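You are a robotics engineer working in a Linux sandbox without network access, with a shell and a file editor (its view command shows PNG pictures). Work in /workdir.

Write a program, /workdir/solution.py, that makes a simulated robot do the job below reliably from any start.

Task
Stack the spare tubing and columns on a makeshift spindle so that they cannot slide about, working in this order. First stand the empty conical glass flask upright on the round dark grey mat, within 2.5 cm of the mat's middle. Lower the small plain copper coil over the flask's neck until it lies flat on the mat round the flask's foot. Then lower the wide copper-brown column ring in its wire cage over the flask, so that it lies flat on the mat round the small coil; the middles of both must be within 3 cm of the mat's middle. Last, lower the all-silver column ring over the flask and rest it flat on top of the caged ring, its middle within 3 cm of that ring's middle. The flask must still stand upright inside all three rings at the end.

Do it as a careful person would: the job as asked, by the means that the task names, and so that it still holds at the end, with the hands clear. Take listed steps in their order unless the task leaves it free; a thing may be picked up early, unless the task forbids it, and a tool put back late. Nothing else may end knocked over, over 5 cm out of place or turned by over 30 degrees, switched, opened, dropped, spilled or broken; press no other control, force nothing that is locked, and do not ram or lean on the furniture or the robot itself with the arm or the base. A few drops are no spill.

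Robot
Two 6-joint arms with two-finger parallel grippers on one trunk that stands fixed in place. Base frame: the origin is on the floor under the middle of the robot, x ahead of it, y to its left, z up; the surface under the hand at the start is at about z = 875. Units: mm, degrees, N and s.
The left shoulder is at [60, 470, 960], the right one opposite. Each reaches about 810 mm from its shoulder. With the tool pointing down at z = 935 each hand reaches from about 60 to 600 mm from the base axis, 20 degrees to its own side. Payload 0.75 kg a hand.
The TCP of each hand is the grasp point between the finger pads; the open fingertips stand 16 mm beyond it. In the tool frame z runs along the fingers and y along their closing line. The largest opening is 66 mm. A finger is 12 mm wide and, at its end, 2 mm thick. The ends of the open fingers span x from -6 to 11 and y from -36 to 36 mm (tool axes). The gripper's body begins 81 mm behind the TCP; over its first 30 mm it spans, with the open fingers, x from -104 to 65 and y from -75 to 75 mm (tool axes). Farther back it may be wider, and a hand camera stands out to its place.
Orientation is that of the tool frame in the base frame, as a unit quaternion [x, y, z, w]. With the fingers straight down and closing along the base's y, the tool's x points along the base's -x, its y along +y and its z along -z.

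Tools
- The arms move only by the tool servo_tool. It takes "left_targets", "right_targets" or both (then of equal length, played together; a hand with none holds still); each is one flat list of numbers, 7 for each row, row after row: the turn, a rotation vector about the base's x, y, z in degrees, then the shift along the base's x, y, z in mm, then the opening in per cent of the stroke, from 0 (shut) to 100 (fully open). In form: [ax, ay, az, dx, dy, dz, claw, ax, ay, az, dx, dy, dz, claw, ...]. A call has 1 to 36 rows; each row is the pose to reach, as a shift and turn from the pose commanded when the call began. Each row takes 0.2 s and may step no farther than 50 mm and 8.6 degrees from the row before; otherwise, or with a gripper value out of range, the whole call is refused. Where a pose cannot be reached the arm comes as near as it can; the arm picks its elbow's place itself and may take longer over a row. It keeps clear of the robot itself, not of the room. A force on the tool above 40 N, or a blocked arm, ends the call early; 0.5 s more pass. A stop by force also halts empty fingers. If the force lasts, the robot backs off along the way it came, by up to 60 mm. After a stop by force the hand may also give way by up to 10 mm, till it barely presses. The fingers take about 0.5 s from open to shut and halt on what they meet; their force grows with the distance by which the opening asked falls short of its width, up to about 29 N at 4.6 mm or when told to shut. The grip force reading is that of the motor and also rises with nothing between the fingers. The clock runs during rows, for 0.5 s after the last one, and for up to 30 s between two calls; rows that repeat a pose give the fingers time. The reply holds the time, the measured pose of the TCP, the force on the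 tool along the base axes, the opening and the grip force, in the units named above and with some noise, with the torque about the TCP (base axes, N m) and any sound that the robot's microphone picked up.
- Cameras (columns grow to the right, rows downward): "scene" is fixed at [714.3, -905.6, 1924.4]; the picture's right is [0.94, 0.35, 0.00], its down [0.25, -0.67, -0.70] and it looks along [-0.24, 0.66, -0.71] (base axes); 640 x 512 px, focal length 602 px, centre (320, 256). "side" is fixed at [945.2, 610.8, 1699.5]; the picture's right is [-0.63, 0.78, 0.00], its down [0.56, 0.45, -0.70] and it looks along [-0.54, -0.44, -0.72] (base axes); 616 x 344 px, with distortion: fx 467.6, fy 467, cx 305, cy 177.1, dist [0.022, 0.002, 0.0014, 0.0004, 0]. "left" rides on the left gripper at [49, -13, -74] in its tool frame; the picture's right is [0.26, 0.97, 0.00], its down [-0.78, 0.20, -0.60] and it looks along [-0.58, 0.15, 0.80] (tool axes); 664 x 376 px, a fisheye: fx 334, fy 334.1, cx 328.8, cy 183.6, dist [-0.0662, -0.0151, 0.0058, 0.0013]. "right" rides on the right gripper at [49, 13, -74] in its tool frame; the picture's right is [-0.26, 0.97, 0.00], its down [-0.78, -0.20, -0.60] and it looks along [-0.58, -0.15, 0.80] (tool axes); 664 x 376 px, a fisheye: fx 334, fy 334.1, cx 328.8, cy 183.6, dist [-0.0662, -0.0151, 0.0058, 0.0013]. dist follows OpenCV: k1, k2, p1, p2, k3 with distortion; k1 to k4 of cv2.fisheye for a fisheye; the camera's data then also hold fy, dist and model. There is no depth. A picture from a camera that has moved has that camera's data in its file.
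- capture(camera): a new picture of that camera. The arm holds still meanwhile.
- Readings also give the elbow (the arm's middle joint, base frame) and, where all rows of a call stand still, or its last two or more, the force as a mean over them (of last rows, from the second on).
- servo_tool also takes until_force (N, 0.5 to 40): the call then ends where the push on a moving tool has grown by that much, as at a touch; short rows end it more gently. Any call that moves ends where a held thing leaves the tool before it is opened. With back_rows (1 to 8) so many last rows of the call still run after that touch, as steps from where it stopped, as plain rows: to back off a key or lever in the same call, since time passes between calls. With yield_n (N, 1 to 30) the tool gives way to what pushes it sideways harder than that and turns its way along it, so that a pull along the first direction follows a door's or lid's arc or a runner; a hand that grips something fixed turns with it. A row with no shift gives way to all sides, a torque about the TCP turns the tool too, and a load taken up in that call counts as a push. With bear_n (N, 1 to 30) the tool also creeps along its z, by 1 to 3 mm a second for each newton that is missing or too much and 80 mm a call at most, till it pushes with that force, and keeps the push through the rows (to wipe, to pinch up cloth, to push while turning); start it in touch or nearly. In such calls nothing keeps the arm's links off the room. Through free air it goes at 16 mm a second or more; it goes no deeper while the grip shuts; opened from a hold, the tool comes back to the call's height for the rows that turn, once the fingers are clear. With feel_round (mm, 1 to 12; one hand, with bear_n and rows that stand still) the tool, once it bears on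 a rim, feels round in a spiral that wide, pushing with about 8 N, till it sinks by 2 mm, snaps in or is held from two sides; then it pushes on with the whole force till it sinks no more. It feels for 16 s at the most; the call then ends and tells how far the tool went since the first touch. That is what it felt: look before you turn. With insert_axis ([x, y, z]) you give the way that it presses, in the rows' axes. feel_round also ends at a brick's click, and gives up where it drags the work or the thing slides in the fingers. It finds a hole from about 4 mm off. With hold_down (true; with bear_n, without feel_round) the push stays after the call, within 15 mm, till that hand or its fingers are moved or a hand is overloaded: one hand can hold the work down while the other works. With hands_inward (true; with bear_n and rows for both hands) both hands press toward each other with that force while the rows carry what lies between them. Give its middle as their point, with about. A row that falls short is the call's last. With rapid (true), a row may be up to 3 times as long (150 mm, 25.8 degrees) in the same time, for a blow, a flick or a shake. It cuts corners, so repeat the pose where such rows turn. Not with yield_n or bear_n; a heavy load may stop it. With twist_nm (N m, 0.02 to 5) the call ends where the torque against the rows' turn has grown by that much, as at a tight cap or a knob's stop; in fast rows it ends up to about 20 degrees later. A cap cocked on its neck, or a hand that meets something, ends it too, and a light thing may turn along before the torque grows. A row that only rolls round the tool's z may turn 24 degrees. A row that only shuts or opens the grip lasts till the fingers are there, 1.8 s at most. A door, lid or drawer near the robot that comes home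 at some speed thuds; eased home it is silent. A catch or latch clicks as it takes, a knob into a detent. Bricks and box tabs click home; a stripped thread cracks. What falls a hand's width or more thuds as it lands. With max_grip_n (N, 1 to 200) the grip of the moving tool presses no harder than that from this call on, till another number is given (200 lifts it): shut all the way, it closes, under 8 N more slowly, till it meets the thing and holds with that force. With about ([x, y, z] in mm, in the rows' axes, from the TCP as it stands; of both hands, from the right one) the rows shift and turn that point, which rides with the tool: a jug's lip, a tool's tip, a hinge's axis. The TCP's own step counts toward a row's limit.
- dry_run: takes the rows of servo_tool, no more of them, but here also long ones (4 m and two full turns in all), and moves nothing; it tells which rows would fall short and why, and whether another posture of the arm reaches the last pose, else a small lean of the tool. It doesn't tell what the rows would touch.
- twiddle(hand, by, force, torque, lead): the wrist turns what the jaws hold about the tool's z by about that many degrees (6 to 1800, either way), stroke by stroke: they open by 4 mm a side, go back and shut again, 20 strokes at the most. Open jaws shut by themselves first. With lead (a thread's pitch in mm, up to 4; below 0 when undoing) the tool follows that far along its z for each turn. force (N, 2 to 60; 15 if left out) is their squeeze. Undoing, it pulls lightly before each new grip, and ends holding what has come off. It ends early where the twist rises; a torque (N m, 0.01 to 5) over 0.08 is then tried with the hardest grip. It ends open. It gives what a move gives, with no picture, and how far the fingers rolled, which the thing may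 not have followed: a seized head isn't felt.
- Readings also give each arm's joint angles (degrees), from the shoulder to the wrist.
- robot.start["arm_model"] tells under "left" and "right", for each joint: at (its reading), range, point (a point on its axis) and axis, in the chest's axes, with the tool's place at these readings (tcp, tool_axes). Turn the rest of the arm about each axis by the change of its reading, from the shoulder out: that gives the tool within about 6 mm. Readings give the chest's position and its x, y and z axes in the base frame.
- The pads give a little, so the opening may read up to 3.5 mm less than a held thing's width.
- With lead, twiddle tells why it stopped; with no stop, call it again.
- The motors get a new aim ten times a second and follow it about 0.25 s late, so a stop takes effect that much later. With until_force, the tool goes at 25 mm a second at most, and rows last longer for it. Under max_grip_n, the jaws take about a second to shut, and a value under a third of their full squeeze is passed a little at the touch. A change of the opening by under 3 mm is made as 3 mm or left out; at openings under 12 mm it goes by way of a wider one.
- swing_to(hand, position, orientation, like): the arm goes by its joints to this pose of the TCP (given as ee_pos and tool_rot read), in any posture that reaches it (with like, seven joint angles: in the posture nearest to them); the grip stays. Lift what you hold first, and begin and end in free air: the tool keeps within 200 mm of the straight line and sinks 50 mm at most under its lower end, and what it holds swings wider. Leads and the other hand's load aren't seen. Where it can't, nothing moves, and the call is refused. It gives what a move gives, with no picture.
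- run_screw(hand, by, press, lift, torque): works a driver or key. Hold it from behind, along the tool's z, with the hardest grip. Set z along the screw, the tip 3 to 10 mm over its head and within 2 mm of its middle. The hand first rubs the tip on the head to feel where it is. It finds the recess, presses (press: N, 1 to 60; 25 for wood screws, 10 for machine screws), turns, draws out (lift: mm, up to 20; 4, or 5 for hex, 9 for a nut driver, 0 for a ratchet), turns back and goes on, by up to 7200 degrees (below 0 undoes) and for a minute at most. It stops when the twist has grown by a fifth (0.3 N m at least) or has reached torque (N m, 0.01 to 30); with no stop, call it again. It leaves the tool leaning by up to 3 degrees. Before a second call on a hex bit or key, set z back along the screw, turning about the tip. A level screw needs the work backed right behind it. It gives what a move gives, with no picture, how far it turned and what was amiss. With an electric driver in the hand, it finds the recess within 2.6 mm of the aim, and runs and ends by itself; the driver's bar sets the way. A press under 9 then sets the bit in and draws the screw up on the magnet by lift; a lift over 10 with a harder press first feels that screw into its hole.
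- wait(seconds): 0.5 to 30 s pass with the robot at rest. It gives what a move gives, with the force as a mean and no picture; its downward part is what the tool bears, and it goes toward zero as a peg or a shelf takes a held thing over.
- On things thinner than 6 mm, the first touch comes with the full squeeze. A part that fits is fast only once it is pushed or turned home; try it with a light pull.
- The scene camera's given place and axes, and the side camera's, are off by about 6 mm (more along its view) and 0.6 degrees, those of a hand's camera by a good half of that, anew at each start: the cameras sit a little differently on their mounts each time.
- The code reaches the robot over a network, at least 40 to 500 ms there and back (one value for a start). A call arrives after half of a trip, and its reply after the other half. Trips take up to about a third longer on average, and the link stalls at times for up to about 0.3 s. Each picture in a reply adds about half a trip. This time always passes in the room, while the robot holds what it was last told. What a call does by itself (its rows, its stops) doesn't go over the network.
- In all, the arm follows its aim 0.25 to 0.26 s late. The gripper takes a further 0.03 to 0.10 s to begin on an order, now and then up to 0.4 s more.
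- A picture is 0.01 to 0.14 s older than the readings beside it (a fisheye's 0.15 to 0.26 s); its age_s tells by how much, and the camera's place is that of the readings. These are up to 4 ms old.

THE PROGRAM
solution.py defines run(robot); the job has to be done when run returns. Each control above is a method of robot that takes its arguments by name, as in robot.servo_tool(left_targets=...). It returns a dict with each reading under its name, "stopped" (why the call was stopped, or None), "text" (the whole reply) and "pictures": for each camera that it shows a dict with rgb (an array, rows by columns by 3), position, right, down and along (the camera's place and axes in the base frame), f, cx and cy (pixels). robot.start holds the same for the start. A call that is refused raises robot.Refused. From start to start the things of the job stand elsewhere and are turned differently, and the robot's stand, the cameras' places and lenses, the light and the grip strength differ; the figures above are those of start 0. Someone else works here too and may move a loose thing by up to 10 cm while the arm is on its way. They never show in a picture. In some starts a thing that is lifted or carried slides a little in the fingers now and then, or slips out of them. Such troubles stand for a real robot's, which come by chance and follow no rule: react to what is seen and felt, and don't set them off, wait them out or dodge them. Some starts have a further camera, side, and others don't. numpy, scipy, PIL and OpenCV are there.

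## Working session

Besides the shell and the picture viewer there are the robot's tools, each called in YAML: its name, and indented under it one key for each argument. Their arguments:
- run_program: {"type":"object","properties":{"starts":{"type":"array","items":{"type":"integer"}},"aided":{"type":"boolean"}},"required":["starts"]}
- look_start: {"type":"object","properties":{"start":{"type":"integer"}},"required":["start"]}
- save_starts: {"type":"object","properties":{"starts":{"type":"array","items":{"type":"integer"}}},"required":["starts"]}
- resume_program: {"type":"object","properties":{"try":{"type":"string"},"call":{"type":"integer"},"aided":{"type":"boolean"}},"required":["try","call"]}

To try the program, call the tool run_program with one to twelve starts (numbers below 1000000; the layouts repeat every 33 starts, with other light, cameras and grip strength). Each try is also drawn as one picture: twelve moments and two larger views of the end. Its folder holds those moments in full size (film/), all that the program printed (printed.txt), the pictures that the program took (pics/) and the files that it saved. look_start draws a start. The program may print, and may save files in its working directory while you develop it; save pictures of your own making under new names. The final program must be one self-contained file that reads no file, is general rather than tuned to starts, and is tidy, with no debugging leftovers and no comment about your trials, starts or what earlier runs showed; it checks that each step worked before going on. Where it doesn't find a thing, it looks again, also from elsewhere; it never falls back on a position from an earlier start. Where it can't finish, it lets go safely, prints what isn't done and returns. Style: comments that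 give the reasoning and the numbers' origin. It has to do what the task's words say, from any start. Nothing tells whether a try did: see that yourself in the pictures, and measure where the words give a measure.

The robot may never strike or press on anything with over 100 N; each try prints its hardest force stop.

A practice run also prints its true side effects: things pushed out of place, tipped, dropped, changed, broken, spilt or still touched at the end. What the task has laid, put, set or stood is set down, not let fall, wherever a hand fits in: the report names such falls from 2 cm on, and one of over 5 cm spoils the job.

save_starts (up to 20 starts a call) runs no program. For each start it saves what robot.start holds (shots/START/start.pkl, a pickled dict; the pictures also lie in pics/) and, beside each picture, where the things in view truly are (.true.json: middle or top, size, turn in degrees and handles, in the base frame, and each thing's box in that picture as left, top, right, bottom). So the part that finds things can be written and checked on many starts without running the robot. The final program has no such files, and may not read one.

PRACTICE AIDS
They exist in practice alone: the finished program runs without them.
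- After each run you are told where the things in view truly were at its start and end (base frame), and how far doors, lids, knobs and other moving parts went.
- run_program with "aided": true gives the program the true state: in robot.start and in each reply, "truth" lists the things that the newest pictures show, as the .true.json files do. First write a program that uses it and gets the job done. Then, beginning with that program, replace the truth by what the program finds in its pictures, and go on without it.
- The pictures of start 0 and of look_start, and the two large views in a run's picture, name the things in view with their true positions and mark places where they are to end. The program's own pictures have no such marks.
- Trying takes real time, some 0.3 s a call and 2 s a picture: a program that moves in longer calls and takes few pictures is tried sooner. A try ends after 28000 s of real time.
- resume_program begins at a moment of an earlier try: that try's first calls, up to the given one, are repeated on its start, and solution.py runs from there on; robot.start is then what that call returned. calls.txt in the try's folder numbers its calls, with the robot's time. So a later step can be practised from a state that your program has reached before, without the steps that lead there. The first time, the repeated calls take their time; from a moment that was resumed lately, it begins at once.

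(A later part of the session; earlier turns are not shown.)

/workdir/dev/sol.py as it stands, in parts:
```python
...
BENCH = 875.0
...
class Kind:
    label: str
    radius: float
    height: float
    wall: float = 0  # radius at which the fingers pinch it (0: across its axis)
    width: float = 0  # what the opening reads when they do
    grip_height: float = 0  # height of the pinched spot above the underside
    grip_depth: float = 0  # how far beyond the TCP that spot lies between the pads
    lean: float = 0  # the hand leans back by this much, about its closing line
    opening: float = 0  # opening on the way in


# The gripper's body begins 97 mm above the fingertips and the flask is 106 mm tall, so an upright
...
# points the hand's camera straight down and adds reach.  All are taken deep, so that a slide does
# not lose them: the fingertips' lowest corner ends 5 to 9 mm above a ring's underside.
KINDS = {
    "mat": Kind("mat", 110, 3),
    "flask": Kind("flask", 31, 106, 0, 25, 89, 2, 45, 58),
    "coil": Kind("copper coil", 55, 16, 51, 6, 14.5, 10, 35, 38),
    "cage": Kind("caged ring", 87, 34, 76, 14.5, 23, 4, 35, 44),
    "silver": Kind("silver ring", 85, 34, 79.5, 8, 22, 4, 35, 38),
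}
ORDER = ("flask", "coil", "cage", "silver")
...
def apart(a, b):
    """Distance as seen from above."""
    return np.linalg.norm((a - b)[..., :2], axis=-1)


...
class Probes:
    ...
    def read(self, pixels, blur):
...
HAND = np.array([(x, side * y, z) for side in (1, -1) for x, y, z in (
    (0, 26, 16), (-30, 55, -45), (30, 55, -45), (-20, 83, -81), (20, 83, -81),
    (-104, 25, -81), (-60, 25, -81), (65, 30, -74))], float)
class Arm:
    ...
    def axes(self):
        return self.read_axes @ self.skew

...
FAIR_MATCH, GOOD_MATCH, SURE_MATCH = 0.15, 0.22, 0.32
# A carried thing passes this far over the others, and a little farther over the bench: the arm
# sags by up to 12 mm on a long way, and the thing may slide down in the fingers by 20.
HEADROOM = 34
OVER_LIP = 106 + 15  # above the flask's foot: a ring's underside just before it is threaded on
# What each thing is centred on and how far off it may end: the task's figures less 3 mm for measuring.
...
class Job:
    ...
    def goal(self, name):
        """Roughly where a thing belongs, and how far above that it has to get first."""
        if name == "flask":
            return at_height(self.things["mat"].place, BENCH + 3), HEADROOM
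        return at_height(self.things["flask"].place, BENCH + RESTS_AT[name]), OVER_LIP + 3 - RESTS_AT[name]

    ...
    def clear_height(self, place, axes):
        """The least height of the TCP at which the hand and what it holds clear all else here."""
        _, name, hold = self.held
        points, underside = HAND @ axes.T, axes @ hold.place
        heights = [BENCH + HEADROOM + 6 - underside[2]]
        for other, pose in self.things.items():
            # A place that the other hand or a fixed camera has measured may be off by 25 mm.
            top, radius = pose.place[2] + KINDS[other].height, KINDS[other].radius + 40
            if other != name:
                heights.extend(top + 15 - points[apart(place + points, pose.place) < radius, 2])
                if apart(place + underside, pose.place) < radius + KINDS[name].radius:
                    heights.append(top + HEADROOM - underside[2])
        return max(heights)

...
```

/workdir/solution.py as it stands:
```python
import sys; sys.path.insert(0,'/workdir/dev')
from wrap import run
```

```bash
cd /workdir; ls runs/016_start6 runs/016_start6/film runs/016_start6/ov | head -80; cat dev/wrap.py; rm -f dev/provoke.json
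```

```text
runs/016_start6:
calls.txt
film
film.png
fits.pkl
log.txt
ov
pics
printed.txt
solution.py

runs/016_start6/film:
00_0s.png
01_28s.png
02_39s.png
03_61s.png
04_80s.png
05_93s.png
06_105s.png
07_122s.png
08_140s.png
09_169s.png
10_178s.png
11_207s.png

runs/016_start6/ov:
006.jpg
008.jpg
010.jpg
013.jpg
018.jpg
024.jpg
026.jpg
028.jpg
030.jpg
033.jpg
035.jpg
037.jpg
043.jpg
045.jpg
047.jpg
049.jpg
052.jpg
054.jpg
056.jpg
062.jpg
064.jpg
066.jpg
068.jpg
071.jpg
073.jpg
075.jpg
081.jpg
083.jpg
085.jpg
087.jpg
090.jpg
092.jpg
094.jpg
"""dev harness: runs dev/sol.py with logging"""
import sys,pickle,time,os,traceback; sys.path.insert(0,'/workdir/dev')
import numpy as np, cv2
import sol
np.set_printoptions(suppress=True,linewidth=220,precision=1)
NM={'flask':'conical flask','mat':'mouse mat','coil':'tubing coil','cage':'capillary column','silver':'packed column'}
LOG=None;truth={};state={'n':0,'clock':0}
def log(*a): print(*a,file=LOG,flush=True)
def where():
    f=sys._getframe(2);n=[]
    while f:
        if f.f_code.co_filename.endswith('sol.py') and f.f_code.co_name[0]!='<' and f.f_code.co_name not in('run','work','servo','follow','attempt'): n.append(f.f_code.co_name)
        f=f.f_back
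    return '/'.join(n[::-1])
class Proxy:
    def __init__(s,r): s._r=r;s.start=r.start;s.Refused=r.Refused;s.note(r.start)
    def note(s,r):
        for t in r.get('truth',[]):
            for k,v in NM.items():
                if t['name']==v:
                    o=truth.get(k)
                    if o and k!=state.get('held') and (np.linalg.norm(np.subtract(o['centre'],t['centre']))>6 or abs(o['tilt']-t['tilt'])>5): log('** moved',k,o['centre'],'->',t['centre'],'tilt',t['tilt'],'at call',state['n']+1)
                    truth[k]=t
    def __getattr__(s,k):
        f=getattr(s._r,k)
        def g(**kw):
            j=state.get('job');state['held']=j.held[1] if j and j.held else None
            r=f(**kw);s.note(r);state['n']+=1
            if k=='capture':
                p=r['pictures'][kw['camera']];p['_id']=state['n']
            else:
                side='left' if 'left_targets' in kw or kw.get('hand')=='left' else 'right'
                extra=' '.join(f"{n}:{','.join(str(int(x)) for x in t['centre'][:2])},{int(t['foot_top_z'][0])},t{t['tilt']}" for n,t in truth.items() if n in('flask',state.get('name')))
                log(f"#{state['n']} {r['clock']:.0f}s {where()} {side[0]} n{len(kw.get(side+'_targets',[]))//7}",np.array(r[side+'_ee_pos']),'F',np.array(r[side+'_force']),'w',r[side+'_width'],r[side+'_grasp_force'],'q',np.array(r[side+'_joint angles'])[[0,1,3,4,5,6]].round().astype(int),r['stopped'] or '',extra, [l for l in r['text'].split('\n') if 'sound' in l.lower() or 'thud' in l.lower() or 'short' in l] or '')
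            return r
        return g
def draw(view,name,pose,im,col=None,S=1.5):
    for kind,P,T,wt in sol.outline(name,(view.origin-pose.place)@pose.axes):
        for u in view.project(pose.place+P@pose.axes.T):
            if np.abs(u).max()<3000: cv2.circle(im,tuple(((u+0.5)*S*4-2).astype(int).tolist()),4,col or (0,255,0),-1,cv2.LINE_AA,2)
FITS=[]
def install():
    vi=sol.View.__init__
    def init(s,p): vi(s,p);s.pic=p;s.im=None
    sol.View.__init__=init
    f0=sol.fit
    def fit(view,name,guess,spread,*a,**k):
        t0=time.time();r=f0(view,name,guess,spread,*a,**k)
        if view.fisheye:
            tr=''
            if name in truth:
                t=truth[name];tr=f"true-off {r.place-np.array(t['centre'])+[0,0,t['size'][2]/2]} t{t['tilt']}"
            log(f"   fit#{view.pic.get('_id')} {where()} {name} {r.place} d{r.place-guess.place} tilt {sol.between(sol.UP,r.axes[:,2])[:2]} m {r.match:.2f} s {r.seen:.2f} {tr}")
            if view.im is None: view.im=cv2.resize(view.pic['rgb'][:,:,::-1],None,fx=1.5,fy=1.5,interpolation=cv2.INTER_CUBIC)
            draw(view,name,r,view.im,(0,255,0) if r.match>sol.GOOD_MATCH else (0,0,255))
            os.makedirs('ov',exist_ok=True);cv2.imwrite(f"ov/{view.pic.get('_id',0):03d}.jpg",view.im)
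            FITS.append(dict(id=view.pic.get('_id'),pic=view.pic,origin=view.origin,axes=view.axes,visible=np.packbits(view.visible>0),name=name,guess=(guess.place,guess.axes),spread=spread,res=(r.place,r.axes,r.match,r.seen),truth=dict(truth),where=where()))
        return r
    sol.fit=fit
    p0=sol.Job.pick
    def pick(s,arm,name,*a,**k): state['name']=name; return p0(s,arm,name,*a,**k)
    sol.Job.pick=pick
    s0=sol.Job.survey
    def survey(s,*a,**k):
        r=s0(s,*a,**k);log('survey',{n:(p.place[:2].round().tolist(),round(p.evidence,2)) for n,p in s.things.items()});return r
    sol.Job.survey=survey
    j0=sol.Job.__init__
    def ji(s,*a): j0(s,*a);state['job']=s
    sol.Job.__init__=ji
    e0=sol.Setback.__init__
    def e(s,*a): log('!!',where(),*a);e0(s,*a)
    sol.Setback.__init__=e
def provoke(robot):
    import json
    try: plan=json.load(open('/workdir/dev/provoke.json'))
    except FileNotFoundError: return
    mat=[t for t in robot.start['truth'] if t['name']=='mouse mat'][0]['centre']
    what=plan.get('%d,%d'%tuple(mat[:2]));log('provoke',what)
    if not what: return
    if what[0]=='blind':   # the fixed cameras find nothing of these
        c0=sol.Job.could_be
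        def could_be(s,name,pose): return c0(s,name,pose) and not (name in what[1:] and 'survey' in where())
        sol.Job.could_be=could_be
    if what[0]=='fault':   # the inspection of a pile of n things reports a fault in thing k, once
        f0=sol.Job.first_fault;left=[2]
        def first_fault(s,arm,view):
            r=f0(s,arm,view)
            if len(s.pile)==what[1] and left[0]: left[0]-=1;return what[2],'is said to be wrong'
            return r
        sol.Job.first_fault=first_fault
    if what[0]=='aim':   # the aim for this thing fails n times
        a0=sol.Job.aim;left=[what[2]];seen=[0]
        def aim(s,name,view):
            if name==what[1] and left[0] and 'x' and (len(what)<4 or s.held[0].place[2]<1010):
                left[0]-=1;raise sol.Setback('provoked')
            return a0(s,name,view)
        sol.Job.aim=aim
    if what[0]=='off':   # this thing is put down off its place, once
        a0=sol.Job.aim;left=[1 if what[1]=='flask' else 2]
        def aim(s,name,view):
            r=a0(s,name,view)
            if name==what[1] and left[0]: left[0]-=1;r=r+what[2]
            return r
        sol.Job.aim=aim
def run(robot):
    global LOG
    LOG=open('log.txt','w');install()
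    if 'truth' in robot.start: provoke(robot)
    try: sol.run(Proxy(robot))
    except Exception: log(traceback.format_exc()); raise
    finally:
        log('END',{k:(t['centre'],t['tilt']) for k,t in truth.items()})
        pickle.dump(FITS,open('fits.pkl','wb'))
```

```bash
cd /workdir; cp dev/sol.py dev/sol_016.py; cat runs/016_start6/printed.txt; head -20 runs/016_start6/calls.txt | cut -c1-900; sed -n 8,22p runs/016_start6/log.txt | cut -c1-300
```

```text
Setback: the left arm was stopped: stopped in row 5 (left hand): the held thing left the tool; the commanded pose is now the measured one
Setback: the flask is not under the hand
Setback: the flask is nowhere to be seen
Setback: the flask is nowhere to be seen
Setback: the flask is nowhere to be seen
Setback: the flask is nowhere to be seen
Not done, or not seen to be right: flask, copper coil, caged ring, silver ring
1 3.6 s servo_tool
2 6.4 s servo_tool
3 6.5 s capture
4 6.7 s capture
5 27.5 s servo_tool
6 27.6 s capture
7 28.9 s servo_tool
8 29.0 s capture
9 30.8 s servo_tool
10 30.9 s capture
11 32.5 s servo_tool
12 33.8 s servo_tool
13 33.8 s capture
14 35.8 s servo_tool
15 37.4 s wait
16 38.5 s servo_tool
17 40.1 s servo_tool
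18 40.2 s capture
19 42.6 s wait
20 47.5 s servo_tool
   fit#8 fetch/pick/sight/find_near/refind flask [479.8 225.5 876. ] d[-0.6 -0.5  0.5] tilt [-0.2  0.2] m 0.42 s 1.00 true-off [1.8 4.5 1. ] t0
#9 31s fetch/pick/settle/move l n5 [477.7 225.6 965.5] F [ 1.7 -3.5  5.6] w 58.1 0.1 q [ 47  18  96 -51  62 -79]  flask:478,221,875,t0 
   fit#10 fetch/pick/sight/find_near/refind flask [480.5 225.9 875.8] d[0.1 0.  0.2] tilt [ 0.  -0.1] m 0.49 s 1.00 true-off [2.5 4.9 0.8] t0
#11 32s fetch/pick/grip l n3 [477.8 225.1 964.6] F [-2.3  2.2  2.5] w 25.1 32.6 q [ 47  18  96 -51  62 -79]  flask:477,222,875,t1 
#12 34s fetch/pick/move l n3 [476.4 222.8 976.7] F [-0.9  0.1 -8.6] w 25.1 32.8 q [ 47  18  94 -50  64 -80]  flask:476,220,887,t1 
   fit#13 fetch/pick/check_hold flask [479.  223.6 888.3] d[0.  0.4 1.5] tilt [-1.1 -0.8] m 0.49 s 0.59 true-off [3.  3.6 0.3] t1
#14 36s stack/travel l n17 [ 471.   212.6 1017.2] F [-10.5  12.6  -3.5] w 0.0 25.8 q [ 48  14  91 -48  66 -88] stopped in row 5 (left hand): the held thing left the tool; the commanded pose is now the measured one flask:535,201,864,t57 
!! stack/travel the left arm was stopped: stopped in row 5 (left hand): the held thing left the tool; the commanded pose is now the measured one
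#15 37s take_stock r n0 [ 317.7 -472.4 1111.5] F [-1.9  1.  -3.8] w 66.1 0.1 q [ -2 -18  99   1 100 -61]  flask:535,201,864,t57 
#16 38s fetch/pick/rise/move l n2 [ 473.3  211.5 1032.5] F [-2.8  3.4 -8.4] w 0.0 25.3 q [ 48  14  88 -47  69 -90]  flask:535,201,864,t57 
#17 40s fetch/pick/move l n4 [ 471.1  214.1 1033.2] F [ 10.9 -12.8   2. ] w 58.1 0.0 q [  45    7   98  -44   53 -102]  flask:535,201,864,t57 
   fit#18 fetch/pick/sight/find_near/refind flask [483.2 233.8 875. ] d[ 9.6 20.  -0. ] tilt [3.2 1.5] m 0.12 s 1.00 true-off [-51.8  32.8  -1. ] t57
   fit#18 fetch/pick/sight/find_near/refind flask [481.7 213.2 864.1] d[ -4.4 -16.1 -10.9] tilt [0.8 1.5] m 0.12 s 1.00 true-off [-53.3  12.2 -11.9] t57
   fit#18 fetch/pick/sight/find_near/refind flask [483.2 234.3 874.9] d[-29.9  23.   -0.1] tilt [3.4 1.7] m 0.12 s 1.00 true-off [-51.8  33.3  -1.1] t57
   fit#18 fetch/pick/sight/find_near/refind flask [370.7 184.2 880.4] d[  1.6 -15.1   5.4] tilt [-3.6  0.1] m 0.06 s 0.50 true-off [-164.3  -16.8    4.4] t57
```

View /workdir/runs/016_start6/ov/018.jpg

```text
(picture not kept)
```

View /workdir/runs/016_start6/film/03_61s.png

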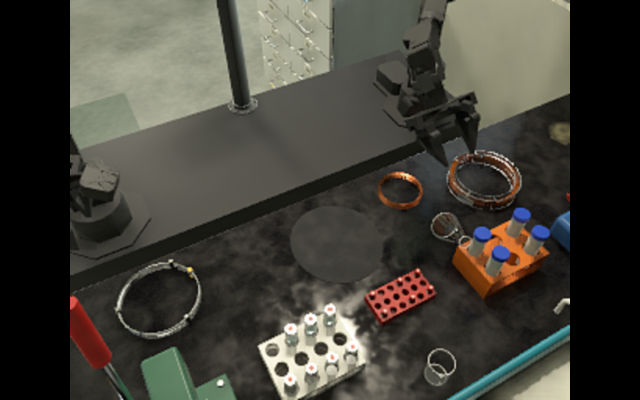

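```bash
cd /workdir; grep -B3 -A3 -n "^#.*left the tool" runs/*/log.txt | grep -v "fit#" | cut -c1-330 | sed 's/; the commanded pose is now the measured one//' | head -120
```

```text
runs/009_start1/log.txt-42-#35 75s pick/settle/move l n2 [308.  220.9 903.1] F [-4.1 11.   0. ] w 38.1 0.0 q [ 63   7 120 -38  60 -65]  flask:337,-107,878,t0 coil:330,180,875,t0 
runs/009_start1/log.txt-44-#37 77s pick/grip l n3 [308.7 219.7 904.5] F [-3.2  7.   2.9] w 5.6 32.8 q [ 63   7 120 -38  60 -65]  flask:337,-107,878,t0 coil:347,189,875,t0 
runs/009_start1/log.txt:45:#38 80s pick/move l n4 [306.6 218.6 923.6] F [ 1.2 -2.4  0.7] w 0.0 25.9 q [ 63   5 118 -37  63 -67] stopped in row 4 (left hand): the held thing left the tool flask:337,-107,878,t0 coil:344,190,875,t0 
runs/009_start1/log.txt-46-!! pick/move the left arm was stopped: stopped in row 4 (left hand): the held thing left the tool
runs/009_start1/log.txt-47-END {'flask': ([337.0, -107.0, 931.0], 0), 'mat': ([338.0, -109.0, 876.0], 0), 'coil': ([344.0, 190.0, 883.0], 0), 'cage': ([447.0, 455.0, 892.0], 0), 'silver': ([399.0, -282.0, 892.0], 0)}
--
runs/009_start6/log.txt-34-#33 65s pick/grip l n3 [312.8 240.4 897. ] F [-3.2  8.   1.6] w 5.7 32.5 q [ 60   7 120 -36  61 -59]  flask:402,-14,878,t0 coil:349,206,875,t0 
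runs/009_start6/log.txt-35-#34 66s pick/move l n4 [313.4 239.6 915.7] F [  0.3   1.1 -11.7] w 5.7 32.7 q [ 60   5 118 -35  64 -62]  flask:402,-14,878,t0 coil:350,206,894,t0 
runs/009_start6/log.txt:37:#36 69s stack/lift/rise/move l n6 [ 312.4  237.  1038.6] F [ 1.1 -1.1  3.1] w 0.0 25.7 q [ 60  -3 104 -31  84 -74] stopped in row 6 (left hand): the held thing left the tool flask:402,-14,878,t0 coil:172,211,-22,t89 ['heard: thud']
runs/009_start6/log.txt-38-!! stack/lift/rise/move the left arm was stopped: stopped in row 6 (left hand): the held thing left the tool
runs/009_start6/log.txt-39-END {'flask': ([402.0, -14.0, 931.0], 0), 'mat': ([404.0, -15.0, 876.0], 0), 'coil': ([172.0, 211.0, 52.0], 89), 'cage': ([419.0, 396.0, 892.0], 0), 'silver': ([367.0, -404.0, 892.0], 0)}
--
runs/010_start1/log.txt-66-#61 111s pick/grip l n3 [374.  461.9 902.2] F [1.2 0.4 6.1] w 14.3 33.0 q [ 23   6 123 -39  68 -50]  flask:388,1,878,t0 cage:445,448,875,t0 
runs/010_start1/log.txt-67-#62 112s pick/move l n3 [376.7 460.  916.3] F [  1.1   0.2 -10.4] w 14.3 32.8 q [ 23   5 121 -38  70 -52]  flask:388,1,878,t0 cage:448,446,889,t0 
runs/010_start1/log.txt:69:#64 116s stack/travel/rise/move l n3 [378.3 459.8 941.7] F [-1.   1.5 -0.4] w 0.0 25.5 q [ 23   2 119 -38  74 -55] stopped in row 3 (left hand): the held thing left the tool flask:388,1,878,t0 cage:448,447,875,t0 
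runs/010_start1/log.txt-70-!! stack/travel/rise/move the left arm was stopped: stopped in row 3 (left hand): the held thing left the tool
runs/010_start1/log.txt-71-#65 117s recover r n0 [ 318.5 -471.5 1112.3] F [ 0.3 -0.3  0.2] w 66.1 0.0 q [ -1 -18  99   1 100 -61]  flask:388,1,878,t0 cage:448,447,875,t0 
runs/010_start1/log.txt-72-#66 119s pick/rise/move l n5 [ 379.7  459.8 1035.6] F [ 0.8  0.4 -8. ] w 0.0 26.2 q [ 23  -4 108 -36  88 -66]  flask:388,1,878,t0 cage:448,447,875,t0 
--
runs/010_start1/log.txt-118-#102 180s pick/move r n3 [ 330.9 -330.2  911. ] F [  1.2  -1.6 -11. ] w 9.4 33.1 q [ 47   2 124 -34  66 -55]  flask:389,-1,878,t0 silver:401,-279,890,t1 
runs/010_start1/log.txt-120-#104 182s stack/travel/rise/move r n3 [ 331.1 -330.1  936.7] F [  1.5  -0.4 -10.5] w 9.4 32.9 q [ 47  -1 122 -33  71 -58]  flask:389,-1,878,t0 silver:400,-280,915,t1 
runs/010_start1/log.txt:121:#105 185s stack/travel r n19 [ 337.2 -233.3 1008.7] F [ 0.8 -1.4 -0.2] w 0.0 25.5 q [ 57  -1 106 -32  75 -80] stopped in row 8 (right hand): the held thing left the tool flask:389,-1,878,t0 silver:375,-194,875,t0 
runs/010_start1/log.txt-122-!! stack/travel the right arm was stopped: stopped in row 8 (right hand): the held thing left the tool
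runs/010_start1/log.txt-123-#106 187s recover r n0 [ 337.1 -233.3 1008.6] F [-0.9  0.8  1.2] w 0.0 26.1 q [ 57  -1 106 -32  75 -80]  flask:389,-1,878,t0 silver:375,-194,875,t0 
runs/010_start1/log.txt-124-#107 189s pick/rise/move r n3 [ 337.7 -232.7 1031.6] F [ 0.2  1.3 -7.6] w 0.0 25.5 q [ 57  -2 103 -32  79 -82]  flask:389,-1,878,t0 silver:375,-194,875,t0 
--
runs/010_start12/log.txt-104-#93 152s pick/move r n3 [ 370.5 -338.9  914.9] F [ 1.6 -1.  -9.4] w 12.0 26.2 q [ 44  10 116 -39  73 -54]  flask:429,-8,878,t0 silver:431,-324,889,t0 
runs/010_start12/log.txt-106-#95 153s stack/travel/rise/move r n2 [ 370.9 -338.3  938.4] F [ -0.2  -1.6 -10.6] w 11.2 25.7 q [ 44   8 114 -38  76 -57]  flask:429,-8,878,t0 silver:433,-324,907,t3 
runs/010_start12/log.txt:107:#96 156s stack/travel r n20 [ 373.6 -288.2  938.9] F [ 3.9  2.7 -0.2] w 0.0 20.2 q [ 50   8 114 -41  70 -65] stopped in row 5 (right hand): the held thing left the tool flask:429,-8,878,t0 silver:429,-287,875,t0 
runs/010_start12/log.txt-108-!! stack/travel the right arm was stopped: stopped in row 5 (right hand): the held thing left the tool
runs/010_start12/log.txt-109-#97 157s recover r n0 [ 373.5 -288.3  938.9] F [2.6 2.8 0.7] w 0.0 20.3 q [ 50   8 114 -41  70 -65]  flask:429,-8,878,t0 silver:429,-287,875,t0 
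runs/010_start12/log.txt-110-#98 159s pick/rise/move r n5 [ 373.8 -284.8 1034.3] F [-1.2  0.2 -9.3] w 0.0 20.8 q [ 50   1 102 -38  84 -77]  flask:429,-8,878,t0 silver:429,-287,875,t0 
--
runs/010_start6/log.txt-77-#66 105s pick/move l n3 [341.1 400.8 914.8] F [ -0.7   1.8 -10.3] w 14.4 32.1 q [ 34   6 120 -32  77 -40]  flask:404,-14,878,t0 cage:414,388,889,t1 
runs/010_start6/log.txt-79-#68 106s stack/travel/rise/move l n2 [341.3 401.2 941. ] F [-0.5  1.2 -9.8] w 14.4 31.5 q [ 34   3 118 -31  81 -42]  flask:404,-14,878,t0 cage:414,388,915,t1 
runs/010_start6/log.txt:80:#69 109s stack/travel l n26 [337.8 340.2 939.2] F [ 0.8 -1.2  1.6] w 0.0 25.7 q [ 46   2 119 -35  76 -50] stopped in row 6 (left hand): the held thing left the tool flask:404,-14,878,t0 cage:409,343,875,t0 
runs/010_start6/log.txt-81-!! stack/travel the left arm was stopped: stopped in row 6 (left hand): the held thing left the tool
runs/010_start6/log.txt-82-#70 110s recover r n0 [ 317.1 -472.7 1112.5] F [ 1.1  0.4 -0.3] w 66.1 0.1 q [ -2 -18  99   1 100 -61]  flask:404,-14,878,t0 cage:409,343,875,t0 
runs/010_start6/log.txt-83-#71 112s pick/rise/move l n5 [ 338.7  339.  1032.9] F [-0.5  0.7 -8.2] w 0.0 25.5 q [ 46  -4 107 -34  91 -60]  flask:404,-14,878,t0 cage:409,343,875,t0 
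--
runs/010_start8/log.txt-41-#40 68s stack/travel/rise/move l n4 [431.8 158.3 958.9] F [  0.    1.8 -12.4] w 6.0 32.6 q [  47   10  105  -31   37 -133]  flask:412,-64,878,t0 coil:429,110,933,t8 
runs/010_start8/log.txt-42-** moved flask [412.0, -64.0, 931.0] -> [411.0, -56.0, 931.0] tilt 0 at call 41
runs/010_start8/log.txt:43:#41 72s stack/travel l n9 [ 400.6   -9.3 1040.5] F [-1.8  5.2 -1.9] w 0.0 25.7 q [  62   29   59  -26   67 -140] stopped in row 9 (left hand): the held thing left the tool flask:411,-56,878,t0 coil:409,-45,878,t0 
runs/010_start8/log.txt-44-!! stack/travel the left arm was stopped: stopped in row 9 (left hand): the held thing left the tool
runs/010_start8/log.txt-45-#42 73s recover r n0 [ 322.3 -471.7 1105.4] F [-1.2  0.  -2.4] w 66.0 0.0 q [ -1 -17  99   1  99 -61]  flask:411,-56,878,t0 coil:409,-45,878,t0 
runs/010_start8/log.txt-46-#43 79s park/move l n26 [ 321.1  469.6 1109.5] F [14.5 -1.4  9. ] w 0.0 25.9 q [  2 -15  97  -2 103 -60]  flask:411,-56,878,t0 coil:409,-45,878,t0 
--
runs/012_start22/log.txt-39-#37 65s fetch/pick/grip r n3 [352.6  31.4 891.8] F [3.  7.1 0.3] w 11.0 33.5 q [  68   34   80  -37   45 -116]  flask:409,-114,878,t0 coil:339,77,875,t1 
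runs/012_start22/log.txt-40-#38 67s fetch/pick/move r n3 [351.5  29.3 893.3] F [ 0.1 -2.3 -7.4] w 11.0 33.0 q [  68   34   79  -36   47 -118]  flask:409,-114,878,t0 coil:338,75,876,t0 
runs/012_start22/log.txt:42:#40 69s stack/travel r n18 [359.7   6.5 949.2] F [0.4 1.3 0.5] w 0.0 25.7 q [  66   27   81  -34   51 -122] stopped in row 5 (right hand): the held thing left the tool flask:409,-114,878,t0 coil:343,71,875,t0 
runs/012_start22/log.txt-43-!! stack/travel the right arm was stopped: stopped in row 5 (right hand): the held thing left the tool
runs/012_start22/log.txt-44-#41 71s take_stock r n0 [359.7   6.6 949.1] F [1.2 1.2 0.1] w 0.0 25.1 q [  66   27   81  -34   51 -122]  flask:409,-114,878,t0 coil:343,71,875,t0 
runs/012_start22/log.txt-45-#42 72s take_stock/grip r n3 [359.8   6.6 949.2] F [ 1.2 -0.1  0.8] w 10.0 0.0 q [  66   27   81  -34   51 -122]  flask:409,-114,878,t0 coil:343,71,875,t0 
--
runs/013_start25/log.txt-37-#35 74s fetch/pick/grip l n3 [376.8 232.8 890.5] F [-1.7  2.8 -0.3] w 6.5 21.2 q [ 52   8 123 -50  43 -75]  flask:390,2,878,t0 coil:378,176,875,t0 
runs/013_start25/log.txt-38-#36 76s fetch/pick/move l n3 [375.5 234.4 899.1] F [  0.2   0.9 -12.8] w 6.5 20.4 q [ 52   7 122 -48  45 -79]  flask:390,2,878,t0 coil:377,178,883,t0 
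runs/013_start25/log.txt:40:#38 79s stack/travel l n15 [375.7 201.9 933.7] F [ 1.3 -1.8 -0.1] w 0.0 16.3 q [ 54   5 116 -43  47 -89] stopped in row 4 (left hand): the held thing left the tool flask:390,2,878,t0 coil:381,185,875,t0 
runs/013_start25/log.txt-41-!! stack/travel the left arm was stopped: stopped in row 4 (left hand): the held thing left the tool
runs/013_start25/log.txt-42-#39 80s take_stock r n0 [ 318.6 -472.8 1113.3] F [ 1.4 -0.5  0.5] w 66.0 0.0 q [ -2 -18  98   1 100 -62]  flask:390,2,878,t0 coil:381,185,875,t0 
runs/013_start25/log.txt-43-#40 82s take_stock/grip l n3 [375.5 202.3 933.3] F [ 0.1 -0.6 -0.1] w 10.0 0.0 q [ 54   5 117 -43  47 -89]  flask:390,2,878,t0 coil:381,185,875,t0 
--
runs/016_start6/log.txt-11-#11 32s fetch/pick/grip l n3 [477.8 225.1 964.6] F [-2.3  2.2  2.5] w 25.1 32.6 q [ 47  18  96 -51  62 -79]  flask:477,222,875,t1 
runs/016_start6/log.txt-12-#12 34s fetch/pick/move l n3 [476.4 222.8 976.7] F [-0.9  0.1 -8.6] w 25.1 32.8 q [ 47  18  94 -50  64 -80]  flask:476,220,887,t1 
runs/016_start6/log.txt:14:#14 36s stack/travel l n17 [ 471.   212.6 1017.2] F [-10.5  12.6  -3.5] w 0.0 25.8 q [ 48  14  91 -48  66 -88] stopped in row 5 (left hand): the held thing left the tool flask:535,201,864,t57 
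runs/016_start6/log.txt-15-!! stack/travel the left arm was stopped: stopped in row 5 (left hand): the held thing left the tool
runs/016_start6/log.txt-16-#15 37s take_stock r n0 [ 317.7 -472.4 1111.5] F [-1.9  1.  -3.8] w 66.1 0.1 q [ -2 -18  99   1 100 -61]  flask:535,201,864,t57 
runs/016_start6/log.txt-17-#16 38s fetch/pick/rise/move l n2 [ 473.3  211.5 1032.5] F [-2.8  3.4 -8.4] w 0.0 25.3 q [ 48  14  88 -47  69 -90]  flask:535,201,864,t57 
```

```bash
cd /workdir; cp solution.py dev/stub.py; cp dev/sol.py solution.py; python -c "import solution"; wc -l solution.py
```

```text
1134 solution.py
```

run_program:
  starts: [40,41,42,43]

```text
start 40: the program ran to its end; ended at 192 s after 106 calls; force stops 0; side effects: none; picture: runs/017_start40/film.png
truly, at the start (base frame, mm): conical flask middle [500.0, 188.0, 928.0], turned 140.0 degrees; mouse mat middle [433.0, -40.0, 876.0], turned -90.0 degrees; tubing coil middle [356.0, 127.0, 883.0], turned 98.0 degrees; capillary column middle [433.0, 355.0, 892.0], turned 178.0 degrees; packed column middle [341.0, -326.0, 892.0], turned -33.0 degrees; centrifuge tube middle [594.0, 208.0, 938.0], turned -90.0 degrees; centrifuge tube middle [594.0, 312.0, 938.0], turned -90.0 degrees; autosampler vial middle [568.0, 85.0, 896.0], turned -90.0 degrees; centrifuge tube middle [646.0, 208.0, 938.0], turned -90.0 degrees; tube rack middle [620.0, 260.0, 905.0], turned -90.0 degrees; autosampler vial middle [568.0, 41.0, 896.0], turned -90.0 degrees; centrifuge tube middle [646.0, 312.0, 938.0], turned -90.0 degrees; autosampler vial middle [612.0, 85.0, 896.0], turned -90.0 degrees; crimp cap middle [580.0, -130.0, 958.0], turned -90.0 degrees; autosampler vial middle [568.0, -25.0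, 896.0], turned -90.0 degrees; crimp cap middle [580.0, -170.0, 958.0], turned -90.0 degrees
truly, at the end (base frame, mm): conical flask middle [434.0, -40.0, 931.0], turned 95.0 degrees; mouse mat middle [433.0, -40.0, 876.0], turned -90.0 degrees; tubing coil middle [433.0, -35.0, 886.0], turned 85.0 degrees; capillary column middle [432.0, -35.0, 895.0], turned 88.0 degrees; packed column middle [431.0, -34.0, 929.0], turned 61.0 degrees; crimping ram middle [630.0, -410.0, 1028.0], slid to -0.0 (shut 0.0, open 45.0); crimping press lever middle [633.0, -455.0, 1242.0], turned to -0.0 degrees (shut 0.0, open 65.0); vortex mixer speed dial middle [595.0, 508.0, 911.0], turned to 0.0 degrees (shut 0.0, open 240.0); marker pen middle [555.0, 610.0, 884.0], turned -86.0 degrees; centrifuge tube middle [594.0, 312.0, 938.0], turned -90.0 degrees; block heater power switch middle [574.0, 670.0, 919.0], turned to -0.0 degrees (shut 0.0, open 20.0); crimp cap middle [580.0, -210.0, 958.0], turned -90.0 degrees; sample reader scan key middle [593.0, -668.0, 898.0], slid to -0.0 (shut 0.0, open 2.0); block heater heat dial middle [564.0, 718.0, 917.0], turned to 0.0 degrees (shut 0.0, open 270.0); centrifuge tube middle [646.0, 312.0, 938.0], turned -90.0 degrees; vortex mixer cup middle [700.0, 480.0, 973.0], slid to -0.0 (shut 0.0, open 3.0)
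truly, parts that move: crimping ram slides from 0 (shut) to 45 (open) mm: -0 at the start, -0 to -0 on the way, -0 at the end; crimping press lever turns from 0 (shut) to 65 (open) degrees: -0 at the start, -0 to -0 on the way, -0 at the end; vortex mixer speed dial turns from 0 (shut) to 240 (open) degrees: 0 at the start, 0 to 0 on the way, 0 at the end; block heater power switch turns from 0 (shut) to 20 (open) degrees: -0 at the start, -0 to -0 on the way, -0 at the end; sample prep upper drawer slides from 0 (shut) to 360 (open) mm: 0 at the start, 0 to 0 on the way, 0 at the end; block heater heat dial turns from 0 (shut) to 270 (open) degrees: 0 at the start, 0 to 0 on the way, 0 at the end; vortex mixer cup slides from 0 (shut) to 3 (open) mm: -0 at the start, -0 to -0 on the way, -0 at the end; sample prep lower drawer slides from 0 (shut) to 360 (open) mm: 0 at the start, 0 to 0 on the way, 0 at the end
The stack stands.

start 41: the program ran to its end; ended at 185 s after 105 calls; force stops 0; side effects: none; picture: runs/017_start41/film.png
truly, at the start (base frame, mm): conical flask middle [558.0, 200.0, 928.0], turned 151.0 degrees; mouse mat middle [413.0, -63.0, 876.0], turned 0.0 degrees; tubing coil middle [421.0, 111.0, 883.0], turned -96.0 degrees; capillary column middle [447.0, 421.0, 892.0], turned -160.0 degrees; packed column middle [508.0, -397.0, 892.0], turned -29.0 degrees; crimp cap middle [630.0, -130.0, 958.0], turned -90.0 degrees; autosampler vial middle [618.0, -25.0, 896.0], turned -90.0 degrees; crimp cap middle [630.0, -170.0, 958.0], turned -90.0 degrees; headspace vial middle [630.0, -130.0, 918.0], turned -90.0 degrees; autosampler vial middle [618.0, 41.0, 896.0], turned -90.0 degrees; crimp cap middle [630.0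, -210.0, 958.0], turned -90.0 degrees; headspace vial middle [630.0, -170.0, 918.0], turned -90.0 degrees; autosampler vial middle [618.0, 85.0, 896.0], turned -90.0 degrees; headspace vial middle [630.0, -210.0, 918.0], turned -90.0 degrees; vial rack middle [640.0, 30.0, 885.0], turned -90.0 degrees; autosampler vial middle [662.0, -25.0, 896.0], turned -90.0 degrees
truly, at the end (base frame, mm): conical flask middle [413.0, -65.0, 931.0], turned 115.0 degrees; mouse mat middle [413.0, -63.0, 876.0], turned 0.0 degrees; tubing coil middle [416.0, -64.0, 886.0], turned -93.0 degrees; capillary column middle [410.0, -63.0, 895.0], turned 107.0 degrees; packed column middle [414.0, -59.0, 929.0], turned 36.0 degrees; crimping ram middle [680.0, -410.0, 1028.0], slid to -0.0 (shut 0.0, open 45.0); vortex mixer speed dial middle [645.0, 508.0, 911.0], turned to 0.0 degrees (shut 0.0, open 240.0); crimping press lever middle [683.0, -455.0, 1242.0], turned to -0.0 degrees (shut 0.0, open 65.0); marker pen middle [605.0, 610.0, 884.0], turned -86.0 degrees; centrifuge tube middle [644.0, 312.0, 938.0], turned -90.0 degrees; sample prep upper drawer middle [490.0, 460.0, 734.0], slid to 0.0 (shut 0.0, open 360.0); crimp cap middle [630.0, -210.0, 958.0], turned -90.0 degrees; block heater heat dial middle [614.0, 718.0, 917.0], turned to 0.0 degrees (shut 0.0, open 270.0); sample reader scan key middle [643.0, -668.0, 898.0], slid to -0.0 (shut 0.0, open 2.0); vial upper drawer middle [490.0, -315.0, 734.0], slid to 0.0 (shut 0.0, open 360.0); centrifuge tube middle [696.0, 312.0, 938.0], turned -90.0 degrees
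truly, parts that move: crimping ram slides from 0 (shut) to 45 (open) mm: -0 at the start, -0 to -0 on the way, -0 at the end; crimping press lever turns from 0 (shut) to 65 (open) degrees: -0 at the start, -0 to -0 on the way, -0 at the end; sample reader scan key slides from 0 (shut) to 2 (open) mm: -0 at the start, -0 to -0 on the way, -0 at the end; vial upper drawer slides from 0 (shut) to 360 (open) mm: 0 at the start, 0 to 0 on the way, 0 at the end; block heater heat dial turns from 0 (shut) to 270 (open) degrees: 0 at the start, 0 to 0 on the way, 0 at the end; vortex mixer speed dial turns from 0 (shut) to 240 (open) degrees: 0 at the start, 0 to 0 on the way, 0 at the end; sample prep upper drawer slides from 0 (shut) to 360 (open) mm: 0 at the start, 0 to 0 on the way, 0 at the end; block heater power switch turns from 0 (shut) to 20 (open) degrees: -0 at the start, -0 to -0 on the way, -0 at the end
The stack stands.

start 42: the program ran to its end; ended at 190 s after 108 calls; force stops 0; side effects: none; picture: runs/017_start42/film.png
truly, at the start (base frame, mm): conical flask middle [496.0, 194.0, 928.0], turned 126.0 degrees; mouse mat middle [350.0, -75.0, 876.0], turned 176.0 degrees; tubing coil middle [369.0, 173.0, 883.0], turned -21.0 degrees; capillary column middle [380.0, 368.0, 892.0], turned -166.0 degrees; packed column middle [455.0, -449.0, 892.0], turned 21.0 degrees; autosampler vial middle [568.0, -75.0, 896.0], turned -90.0 degrees; autosampler vial middle [568.0, -9.0, 896.0], turned -90.0 degrees; crimp cap middle [580.0, -180.0, 958.0], turned -90.0 degrees; autosampler vial middle [568.0, 35.0, 896.0], turned -90.0 degrees; centrifuge tube middle [594.0, 158.0, 938.0], turned -90.0 degrees; centrifuge tube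 middle [594.0, 262.0, 938.0], turned -90.0 degrees; crimp cap middle [580.0, -220.0, 958.0], turned -90.0 degrees; headspace vial middle [580.0, -180.0, 918.0], turned -90.0 degrees; vial rack middle [590.0, -20.0, 885.0], turned -90.0 degrees; headspace vial middle [580.0, -220.0, 918.0], turned -90.0 degrees; autosampler vial middle [612.0, -75.0, 896.0], turned -90.0 degrees
truly, at the end (base frame, mm): conical flask middle [351.0, -75.0, 931.0], turned 83.0 degrees; mouse mat middle [351.0, -74.0, 876.0], turned 176.0 degrees; tubing coil middle [349.0, -72.0, 886.0], turned -63.0 degrees; capillary column middle [349.0, -71.0, 895.0], turned 85.0 degrees; packed column middle [353.0, -68.0, 929.0], turned 76.0 degrees; crimping ram middle [630.0, -460.0, 1028.0], slid to -0.0 (shut 0.0, open 45.0); crimping press lever middle [633.0, -505.0, 1242.0], turned to -0.0 degrees (shut 0.0, open 65.0); marker pen middle [555.0, 560.0, 884.0], turned -86.0 degrees; vortex mixer speed dial middle [595.0, 458.0, 911.0], turned to 0.0 degrees (shut 0.0, open 240.0); block heater power switch middle [574.0, 620.0, 919.0], turned to -0.0 degrees (shut 0.0, open 20.0); block heater heat dial middle [564.0, 668.0, 917.0], turned to 0.0 degrees (shut 0.0, open 270.0); crimp cap middle [580.0, -260.0, 958.0], turned -90.0 degrees; centrifuge tube middle [594.0, 262.0, 938.0], turned -90.0 degrees; headspace vial middle [580.0, -260.0, 918.0], turned -90.0 degrees; crimp cap middle [580.0, -220.0, 958.0], turned -90.0 degrees; vortex mixer cup middle [700.0, 430.0, 973.0], slid to -0.0 (shut 0.0, open 3.0)
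truly, parts that move: crimping ram slides from 0 (shut) to 45 (open) mm: -0 at the start, -0 to -0 on the way, -0 at the end; crimping press lever turns from 0 (shut) to 65 (open) degrees: -0 at the start, -0 to -0 on the way, -0 at the end; vortex mixer speed dial turns from 0 (shut) to 240 (open) degrees: 0 at the start, 0 to 0 on the way, 0 at the end; block heater power switch turns from 0 (shut) to 20 (open) degrees: -0 at the start, -0 to -0 on the way, -0 at the end; block heater heat dial turns from 0 (shut) to 270 (open) degrees: 0 at the start, 0 to 0 on the way, 0 at the end; sample prep upper drawer slides from 0 (shut) to 360 (open) mm: 0 at the start, 0 to 0 on the way, 0 at the end; vortex mixer cup slides from 0 (shut) to 3 (open) mm: -0 at the start, -0 to -0 on the way, -0 at the end; sample prep lower drawer slides from 0 (shut) to 360 (open) mm: 0 at the start, 0 to 0 on the way, 0 at the end
The stack stands.

start 43: the program ran to its end; ended at 217 s after 110 calls; force stops 0; side effects: none; picture: runs/017_start43/film.png
truly, at the start (base frame, mm): conical flask middle [477.0, 200.0, 928.0], turned 37.0 degrees; mouse mat middle [390.0, 0.0, 876.0], turned -90.0 degrees; tubing coil middle [324.0, 180.0, 883.0], turned 105.0 degrees; capillary column middle [368.0, 470.0, 892.0], turned -2.0 degrees; packed column middle [416.0, -242.0, 892.0], turned -11.0 degrees; crimping ram middle [630.0, -360.0, 1028.0], slid to -0.0 (shut 0.0, open 45.0); sample reader scan key middle [593.0, -618.0, 898.0], slid to -0.0 (shut 0.0, open 2.0); centrifuge tube middle [594.0, 362.0, 938.0], turned -90.0 degrees; centrifuge tube middle [594.0, 258.0, 938.0], turned -90.0 degrees; crimping press lever middle [633.0, -405.0, 1242.0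], turned to -0.0 degrees (shut 0.0, open 65.0); centrifuge tube middle [646.0, 362.0, 938.0], turned -90.0 degrees; tube rack middle [620.0, 310.0, 905.0], turned -90.0 degrees; sample reader middle [665.0, -580.0, 950.0], turned -90.0 degrees; centrifuge tube middle [646.0, 258.0, 938.0], turned -90.0 degrees; bench cloth middle [377.0, -782.0, 876.0], its own corners [[266.0, -668.0, 876.0], [261.0, -885.0, 877.0], [481.0, -892.0, 876.0], [486.0, -674.0, 877.0]], 100% lying open; used vial pot middle [550.0, -770.0, 930.0], turned -90.0 degrees
truly, at the end (base frame, mm): conical flask middle [388.0, -2.0, 931.0], turned -19.0 degrees; mouse mat middle [390.0, 0.0, 876.0], turned -90.0 degrees; tubing coil middle [385.0, 0.0, 886.0], turned 56.0 degrees; capillary column middle [385.0, 1.0, 895.0], turned -132.0 degrees; packed column middle [386.0, 3.0, 929.0], turned 42.0 degrees; crimping ram middle [630.0, -360.0, 1028.0], slid to -0.0 (shut 0.0, open 45.0); centrifuge tube middle [594.0, 362.0, 938.0], turned -90.0 degrees; crimping press lever middle [633.0, -405.0, 1242.0], turned to -0.0 degrees (shut 0.0, open 65.0); vortex mixer speed dial middle [595.0, 558.0, 911.0], turned to 0.0 degrees (shut 0.0, open 240.0); sample reader scan key middle [593.0, -618.0, 898.0], slid to -0.0 (shut 0.0, open 2.0); marker pen middle [555.0, 660.0, 884.0], turned -86.0 degrees; centrifuge tube middle [646.0, 362.0, 938.0], turned -90.0 degrees; centrifuge tube middle [594.0, 258.0, 938.0], turned -90.0 degrees; bench cloth middle [377.0, -782.0, 876.0], its own corners [[266.0, -668.0, 876.0], [261.0, -885.0, 877.0], [481.0, -892.0, 876.0], [486.0, -674.0, 877.0]], 100% lying open; tube rack middle [620.0, 310.0, 905.0], turned -90.0 degrees; block heater power switch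 middle [574.0, 720.0, 919.0], turned to -0.0 degrees (shut 0.0, open 20.0)
truly, parts that move: crimping ram slides from 0 (shut) to 45 (open) mm: -0 at the start, -0 to -0 on the way, -0 at the end; sample reader scan key slides from 0 (shut) to 2 (open) mm: -0 at the start, -0 to -0 on the way, -0 at the end; crimping press lever turns from 0 (shut) to 65 (open) degrees: -0 at the start, -0 to -0 on the way, -0 at the end; vortex mixer speed dial turns from 0 (shut) to 240 (open) degrees: 0 at the start, 0 to 0 on the way, 0 at the end; sample prep upper drawer slides from 0 (shut) to 360 (open) mm: 0 at the start, 0 to 0 on the way, 0 at the end; block heater power switch turns from 0 (shut) to 20 (open) degrees: -0 at the start, -0 to -0 on the way, -0 at the end
The stack stands.
```

```bash
cd /workdir; cat > dev/fl.py <<'E'
import re,glob,sys
for f in sorted(sum((glob.glob(f'runs/{r}_*/log.txt') for r in sys.argv[1:]),[])):
    out=[];on=False
    for l in open(f):
        m=re.match(r'#(\d+) \d+s (\S+) [lr] n(\d+) \[\s*(\S+)\s+(\S+)\s+(\S+?)\s*\].* w (\S+) .*flask:(-?\d+),(-?\d+),(-?\d+),t(\d+)',l)
        if not m: continue
        w=float(m[7])
        if 'grip' in m[2] and 20<w<30 and not out: on=True
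        if on:
            if w>30 or w<15: break
            out.append(f"{m[2].split('/')[1][:4]}{m[3]}:{int(m[10])-875}/{float(m[6])-int(m[10]):.0f}/t{m[11]}")
    print(f.split('/')[1],' '.join(out[:5]))
E
python dev/fl.py 012 013 016
```

```text
012_start17 pick3:0/88/t2 pick3:8/89/t2 trav18:30/96/t3 set_4:13/95/t1 set_2:9/95/t0
012_start18 pick3:0/87/t0 pick3:7/87/t1 trav16:47/84/t2 set_5:10/84/t2 set_2:6/85/t2
012_start19 pick3:0/91/t0 pick3:11/92/t1 trav21:41/87/t3 set_5:12/87/t4 set_2:7/87/t4
012_start20 pick3:0/86/t0 pick3:9/88/t1 trav18:40/89/t1 set_4:14/89/t1 set_2:11/89/t1
012_start21 pick3:0/90/t0 pick3:5/92/t1 trav18:39/92/t2 set_4:12/92/t2 set_2:10/92/t2
012_start22 pick3:0/87/t0 pick3:15/88/t0 trav11:42/87/t0 set_5:14/88/t2 set_2:10/88/t1
012_start23 pick3:0/90/t0 pick3:9/91/t1 trav20:38/90/t1 set_4:13/90/t1 set_2:8/90/t0
012_start24 pick3:0/88/t2 pick3:9/89/t1 put_14:47/93/t2 put_6:5/92/t1 put_2:0/91/t1
013_start18 pick3:0/88/t0 pick3:7/88/t1 trav16:48/84/t1 set_5:9/85/t1 set_2:8/84/t1
013_start19 pick3:0/91/t1 pick3:9/92/t0 trav24:41/88/t3 set_5:12/89/t7 set_2:9/89/t7
013_start24 pick3:0/88/t1 pick3:9/89/t1 put_14:48/92/t2 put_6:6/92/t1 put_2:1/91/t1
013_start25 pick3:0/87/t1 pick3:8/87/t1 trav15:44/87/t1 set_5:13/87/t0 set_2:9/87/t0
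013_start26 pick3:0/90/t3 pick3:8/90/t3 trav15:42/87/t0 set_5:12/88/t3 set_2:7/88/t3
013_start27 pick3:0/89/t0 pick3:10/90/t1 trav16:32/90/t1 set_4:11/90/t0 set_2:14/90/t0
013_start28 pick3:0/92/t1 pick3:11/93/t1 trav12:37/92/t2 set_4:12/91/t1 set_2:7/92/t2
013_start29 pick3:0/89/t0 pick3:7/90/t1 put_12:53/91/t0 put_6:10/91/t0 put_2:5/91/t1
013_start30 pick3:0/88/t0 pick3:11/88/t1 trav17:44/84/t1 set_5:9/88/t4 set_2:6/88/t5
013_start31 pick3:0/88/t2 pick3:7/88/t2 trav18:42/85/t1 set_5:11/87/t2 set_2:7/86/t3
013_start32 pick3:0/89/t0 pick3:9/89/t1 trav19:41/87/t1 set_5:15/86/t1 set_2:10/87/t1
016_start1 pick3:0/90/t0 pick3:11/90/t1 trav17:40/88/t1 set_8:8/88/t1 set_2:3/88/t1
016_start12 pick3:0/89/t0 pick3:10/89/t0 trav19:43/88/t1 set_7:11/88/t0 set_2:8/88/t0
016_start3 pick3:0/90/t0 pick3:12/90/t0 trav23:37/87/t1 set_8:9/87/t1 set_2:8/87/t2
016_start6 pick3:0/90/t1 pick3:12/90/t1
016_start8 pick3:0/88/t0 pick3:6/88/t1 trav18:55/87/t0 set_9:10/88/t0 set_2:9/88/t0
```

```bash
cd /workdir; python - <<'E'
s=open('dev/sol.py').read()
def rep(a,b):
    global s
    assert s.count(a)==1,(a,s.count(a))
    s=s.replace(a,b)
rep('''    opening: float = 0  # opening on the way in
''','''    opening: float = 0  # opening on the way in
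    headroom: float = 0  # it is carried this far over other things, and 6 mm farther over the bench
''')
rep('''# not lose them: the fingertips' lowest corner ends 5 to 9 mm above a ring's underside.
''','''# not lose them: the fingertips' lowest corner ends 5 to 9 mm above a ring's underside.
# The arm sags by up to 12 mm on a long way, and a ring may slide down in the fingers by 20.  The
# flask is kept lower still: if it slips, it has to land before its neck is out of the fingers.
''')
rep('''    "flask": Kind("flask", 31, 106, 0, 25, 89, 2, 45, 58),
    "coil": Kind("copper coil", 55, 16, 51, 6, 14.5, 10, 35, 38),
    "cage": Kind("caged ring", 87, 34, 76, 14.5, 23, 4, 35, 44),
    "silver": Kind("silver ring", 85, 34, 79.5, 8, 22, 4, 35, 38),
''','''    "flask": Kind("flask", 31, 106, 0, 25, 89, 2, 45, 58, 14),
    "coil": Kind("copper coil", 55, 16, 51, 6, 14.5, 10, 35, 38, 34),
    "cage": Kind("caged ring", 87, 34, 76, 14.5, 23, 4, 35, 44, 34),
    "silver": Kind("silver ring", 85, 34, 79.5, 8, 22, 4, 35, 38, 34),
''')
rep('''# A carried thing passes this far over the others, and a little farther over the bench: the arm
# sags by up to 12 mm on a long way, and the thing may slide down in the fingers by 20.
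HEADROOM = 34
''','')
rep('''BENCH + 3), HEADROOM
''','''BENCH + 3), KINDS[name].headroom
''')
rep('''        points, underside = HAND @ axes.T, axes @ hold.place
        heights = [BENCH + HEADROOM + 6 - underside[2]]
        for other, pose in self.things.items():
            # A place that the other hand or a fixed camera has measured may be off by 25 mm.
            top, radius = pose.place[2] + KINDS[other].height, KINDS[other].radius + 40
            if other != name:
                heights.extend(top + 15 - points[apart(place + points, pose.place) < radius, 2])
                if apart(place + underside, pose.place) < radius + KINDS[name].radius:
                    heights.append(top + HEADROOM - underside[2])
''','''        kind, points, underside = KINDS[name], HAND @ axes.T, axes @ hold.place
        heights = [BENCH + kind.headroom + 6 - underside[2]]
        for other, pose in self.things.items():
            # A place that the other hand or a fixed camera has measured may be off by 25 mm.
            top, radius = pose.place[2] + KINDS[other].height, KINDS[other].radius + 25
            if other != name:
                heights.extend(top + 15 - points[apart(place + points, pose.place) < radius + 15, 2])
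                if apart(place + underside, pose.place) < radius + kind.radius + 15 * (other == "flask"):
                    heights.append(top + kind.headroom - underside[2])
''')
open('dev/sol.py','w').write(s)
E
grep -n HEADROOM dev/sol.py; cp dev/stub.py solution.py; cat dev/rs.py
```

```text
"""summary of runs: python rs.py 009"""
import sys,glob,re,collections,numpy as np,ast
for pat in sys.argv[1:]:
  for d in sorted(glob.glob(f'/workdir/runs/{pat}*'),key=lambda d:(d.split('/')[-1][:3],int(d.split('start')[-1]))):
    try: L=open(d+'/log.txt').read().split('\n')
    except FileNotFoundError: continue
    print('==',d.split('/')[-1],[l for l in L if l.startswith('#')][-1].split()[:2])
    low=[]
    for l in L:
        if l.startswith(('!!','**','Trace')) or 'thud' in l or 'Error' in l: print('  ',l[:230])
        m=re.match(r'\s+fit#(\d+) (\S+) (\w+) .* m ([\d.]+) s ([\d.]+)',l)
        if m and (float(m[4])<0.3 or float(m[5])<0.25): low.append(f"{m[1]}:{m[2].replace('/refind','').replace('/find_near','')[-14:]}:{m[3]} {m[4]}/{m[5]}")
        if l.startswith('END'):
            T=ast.literal_eval(l[4:])
            if len(T)==5:
                c={k:np.array(v[0]) for k,v in T.items()};o=lambda a,b:int(round(np.hypot(*(c[a]-c[b])[:2])))
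                print('   end: flask',o('flask','mat'),'coil',o('coil','mat'),'cage',o('cage','mat'),'silver',o('silver','cage'),'z',[int(c[k][2]) for k in('flask','coil','cage','silver')],'tilt',[T[k][1] for k in('flask','coil','cage','silver')])
    if low: print('   low:','; '.join(low[:14]))
```

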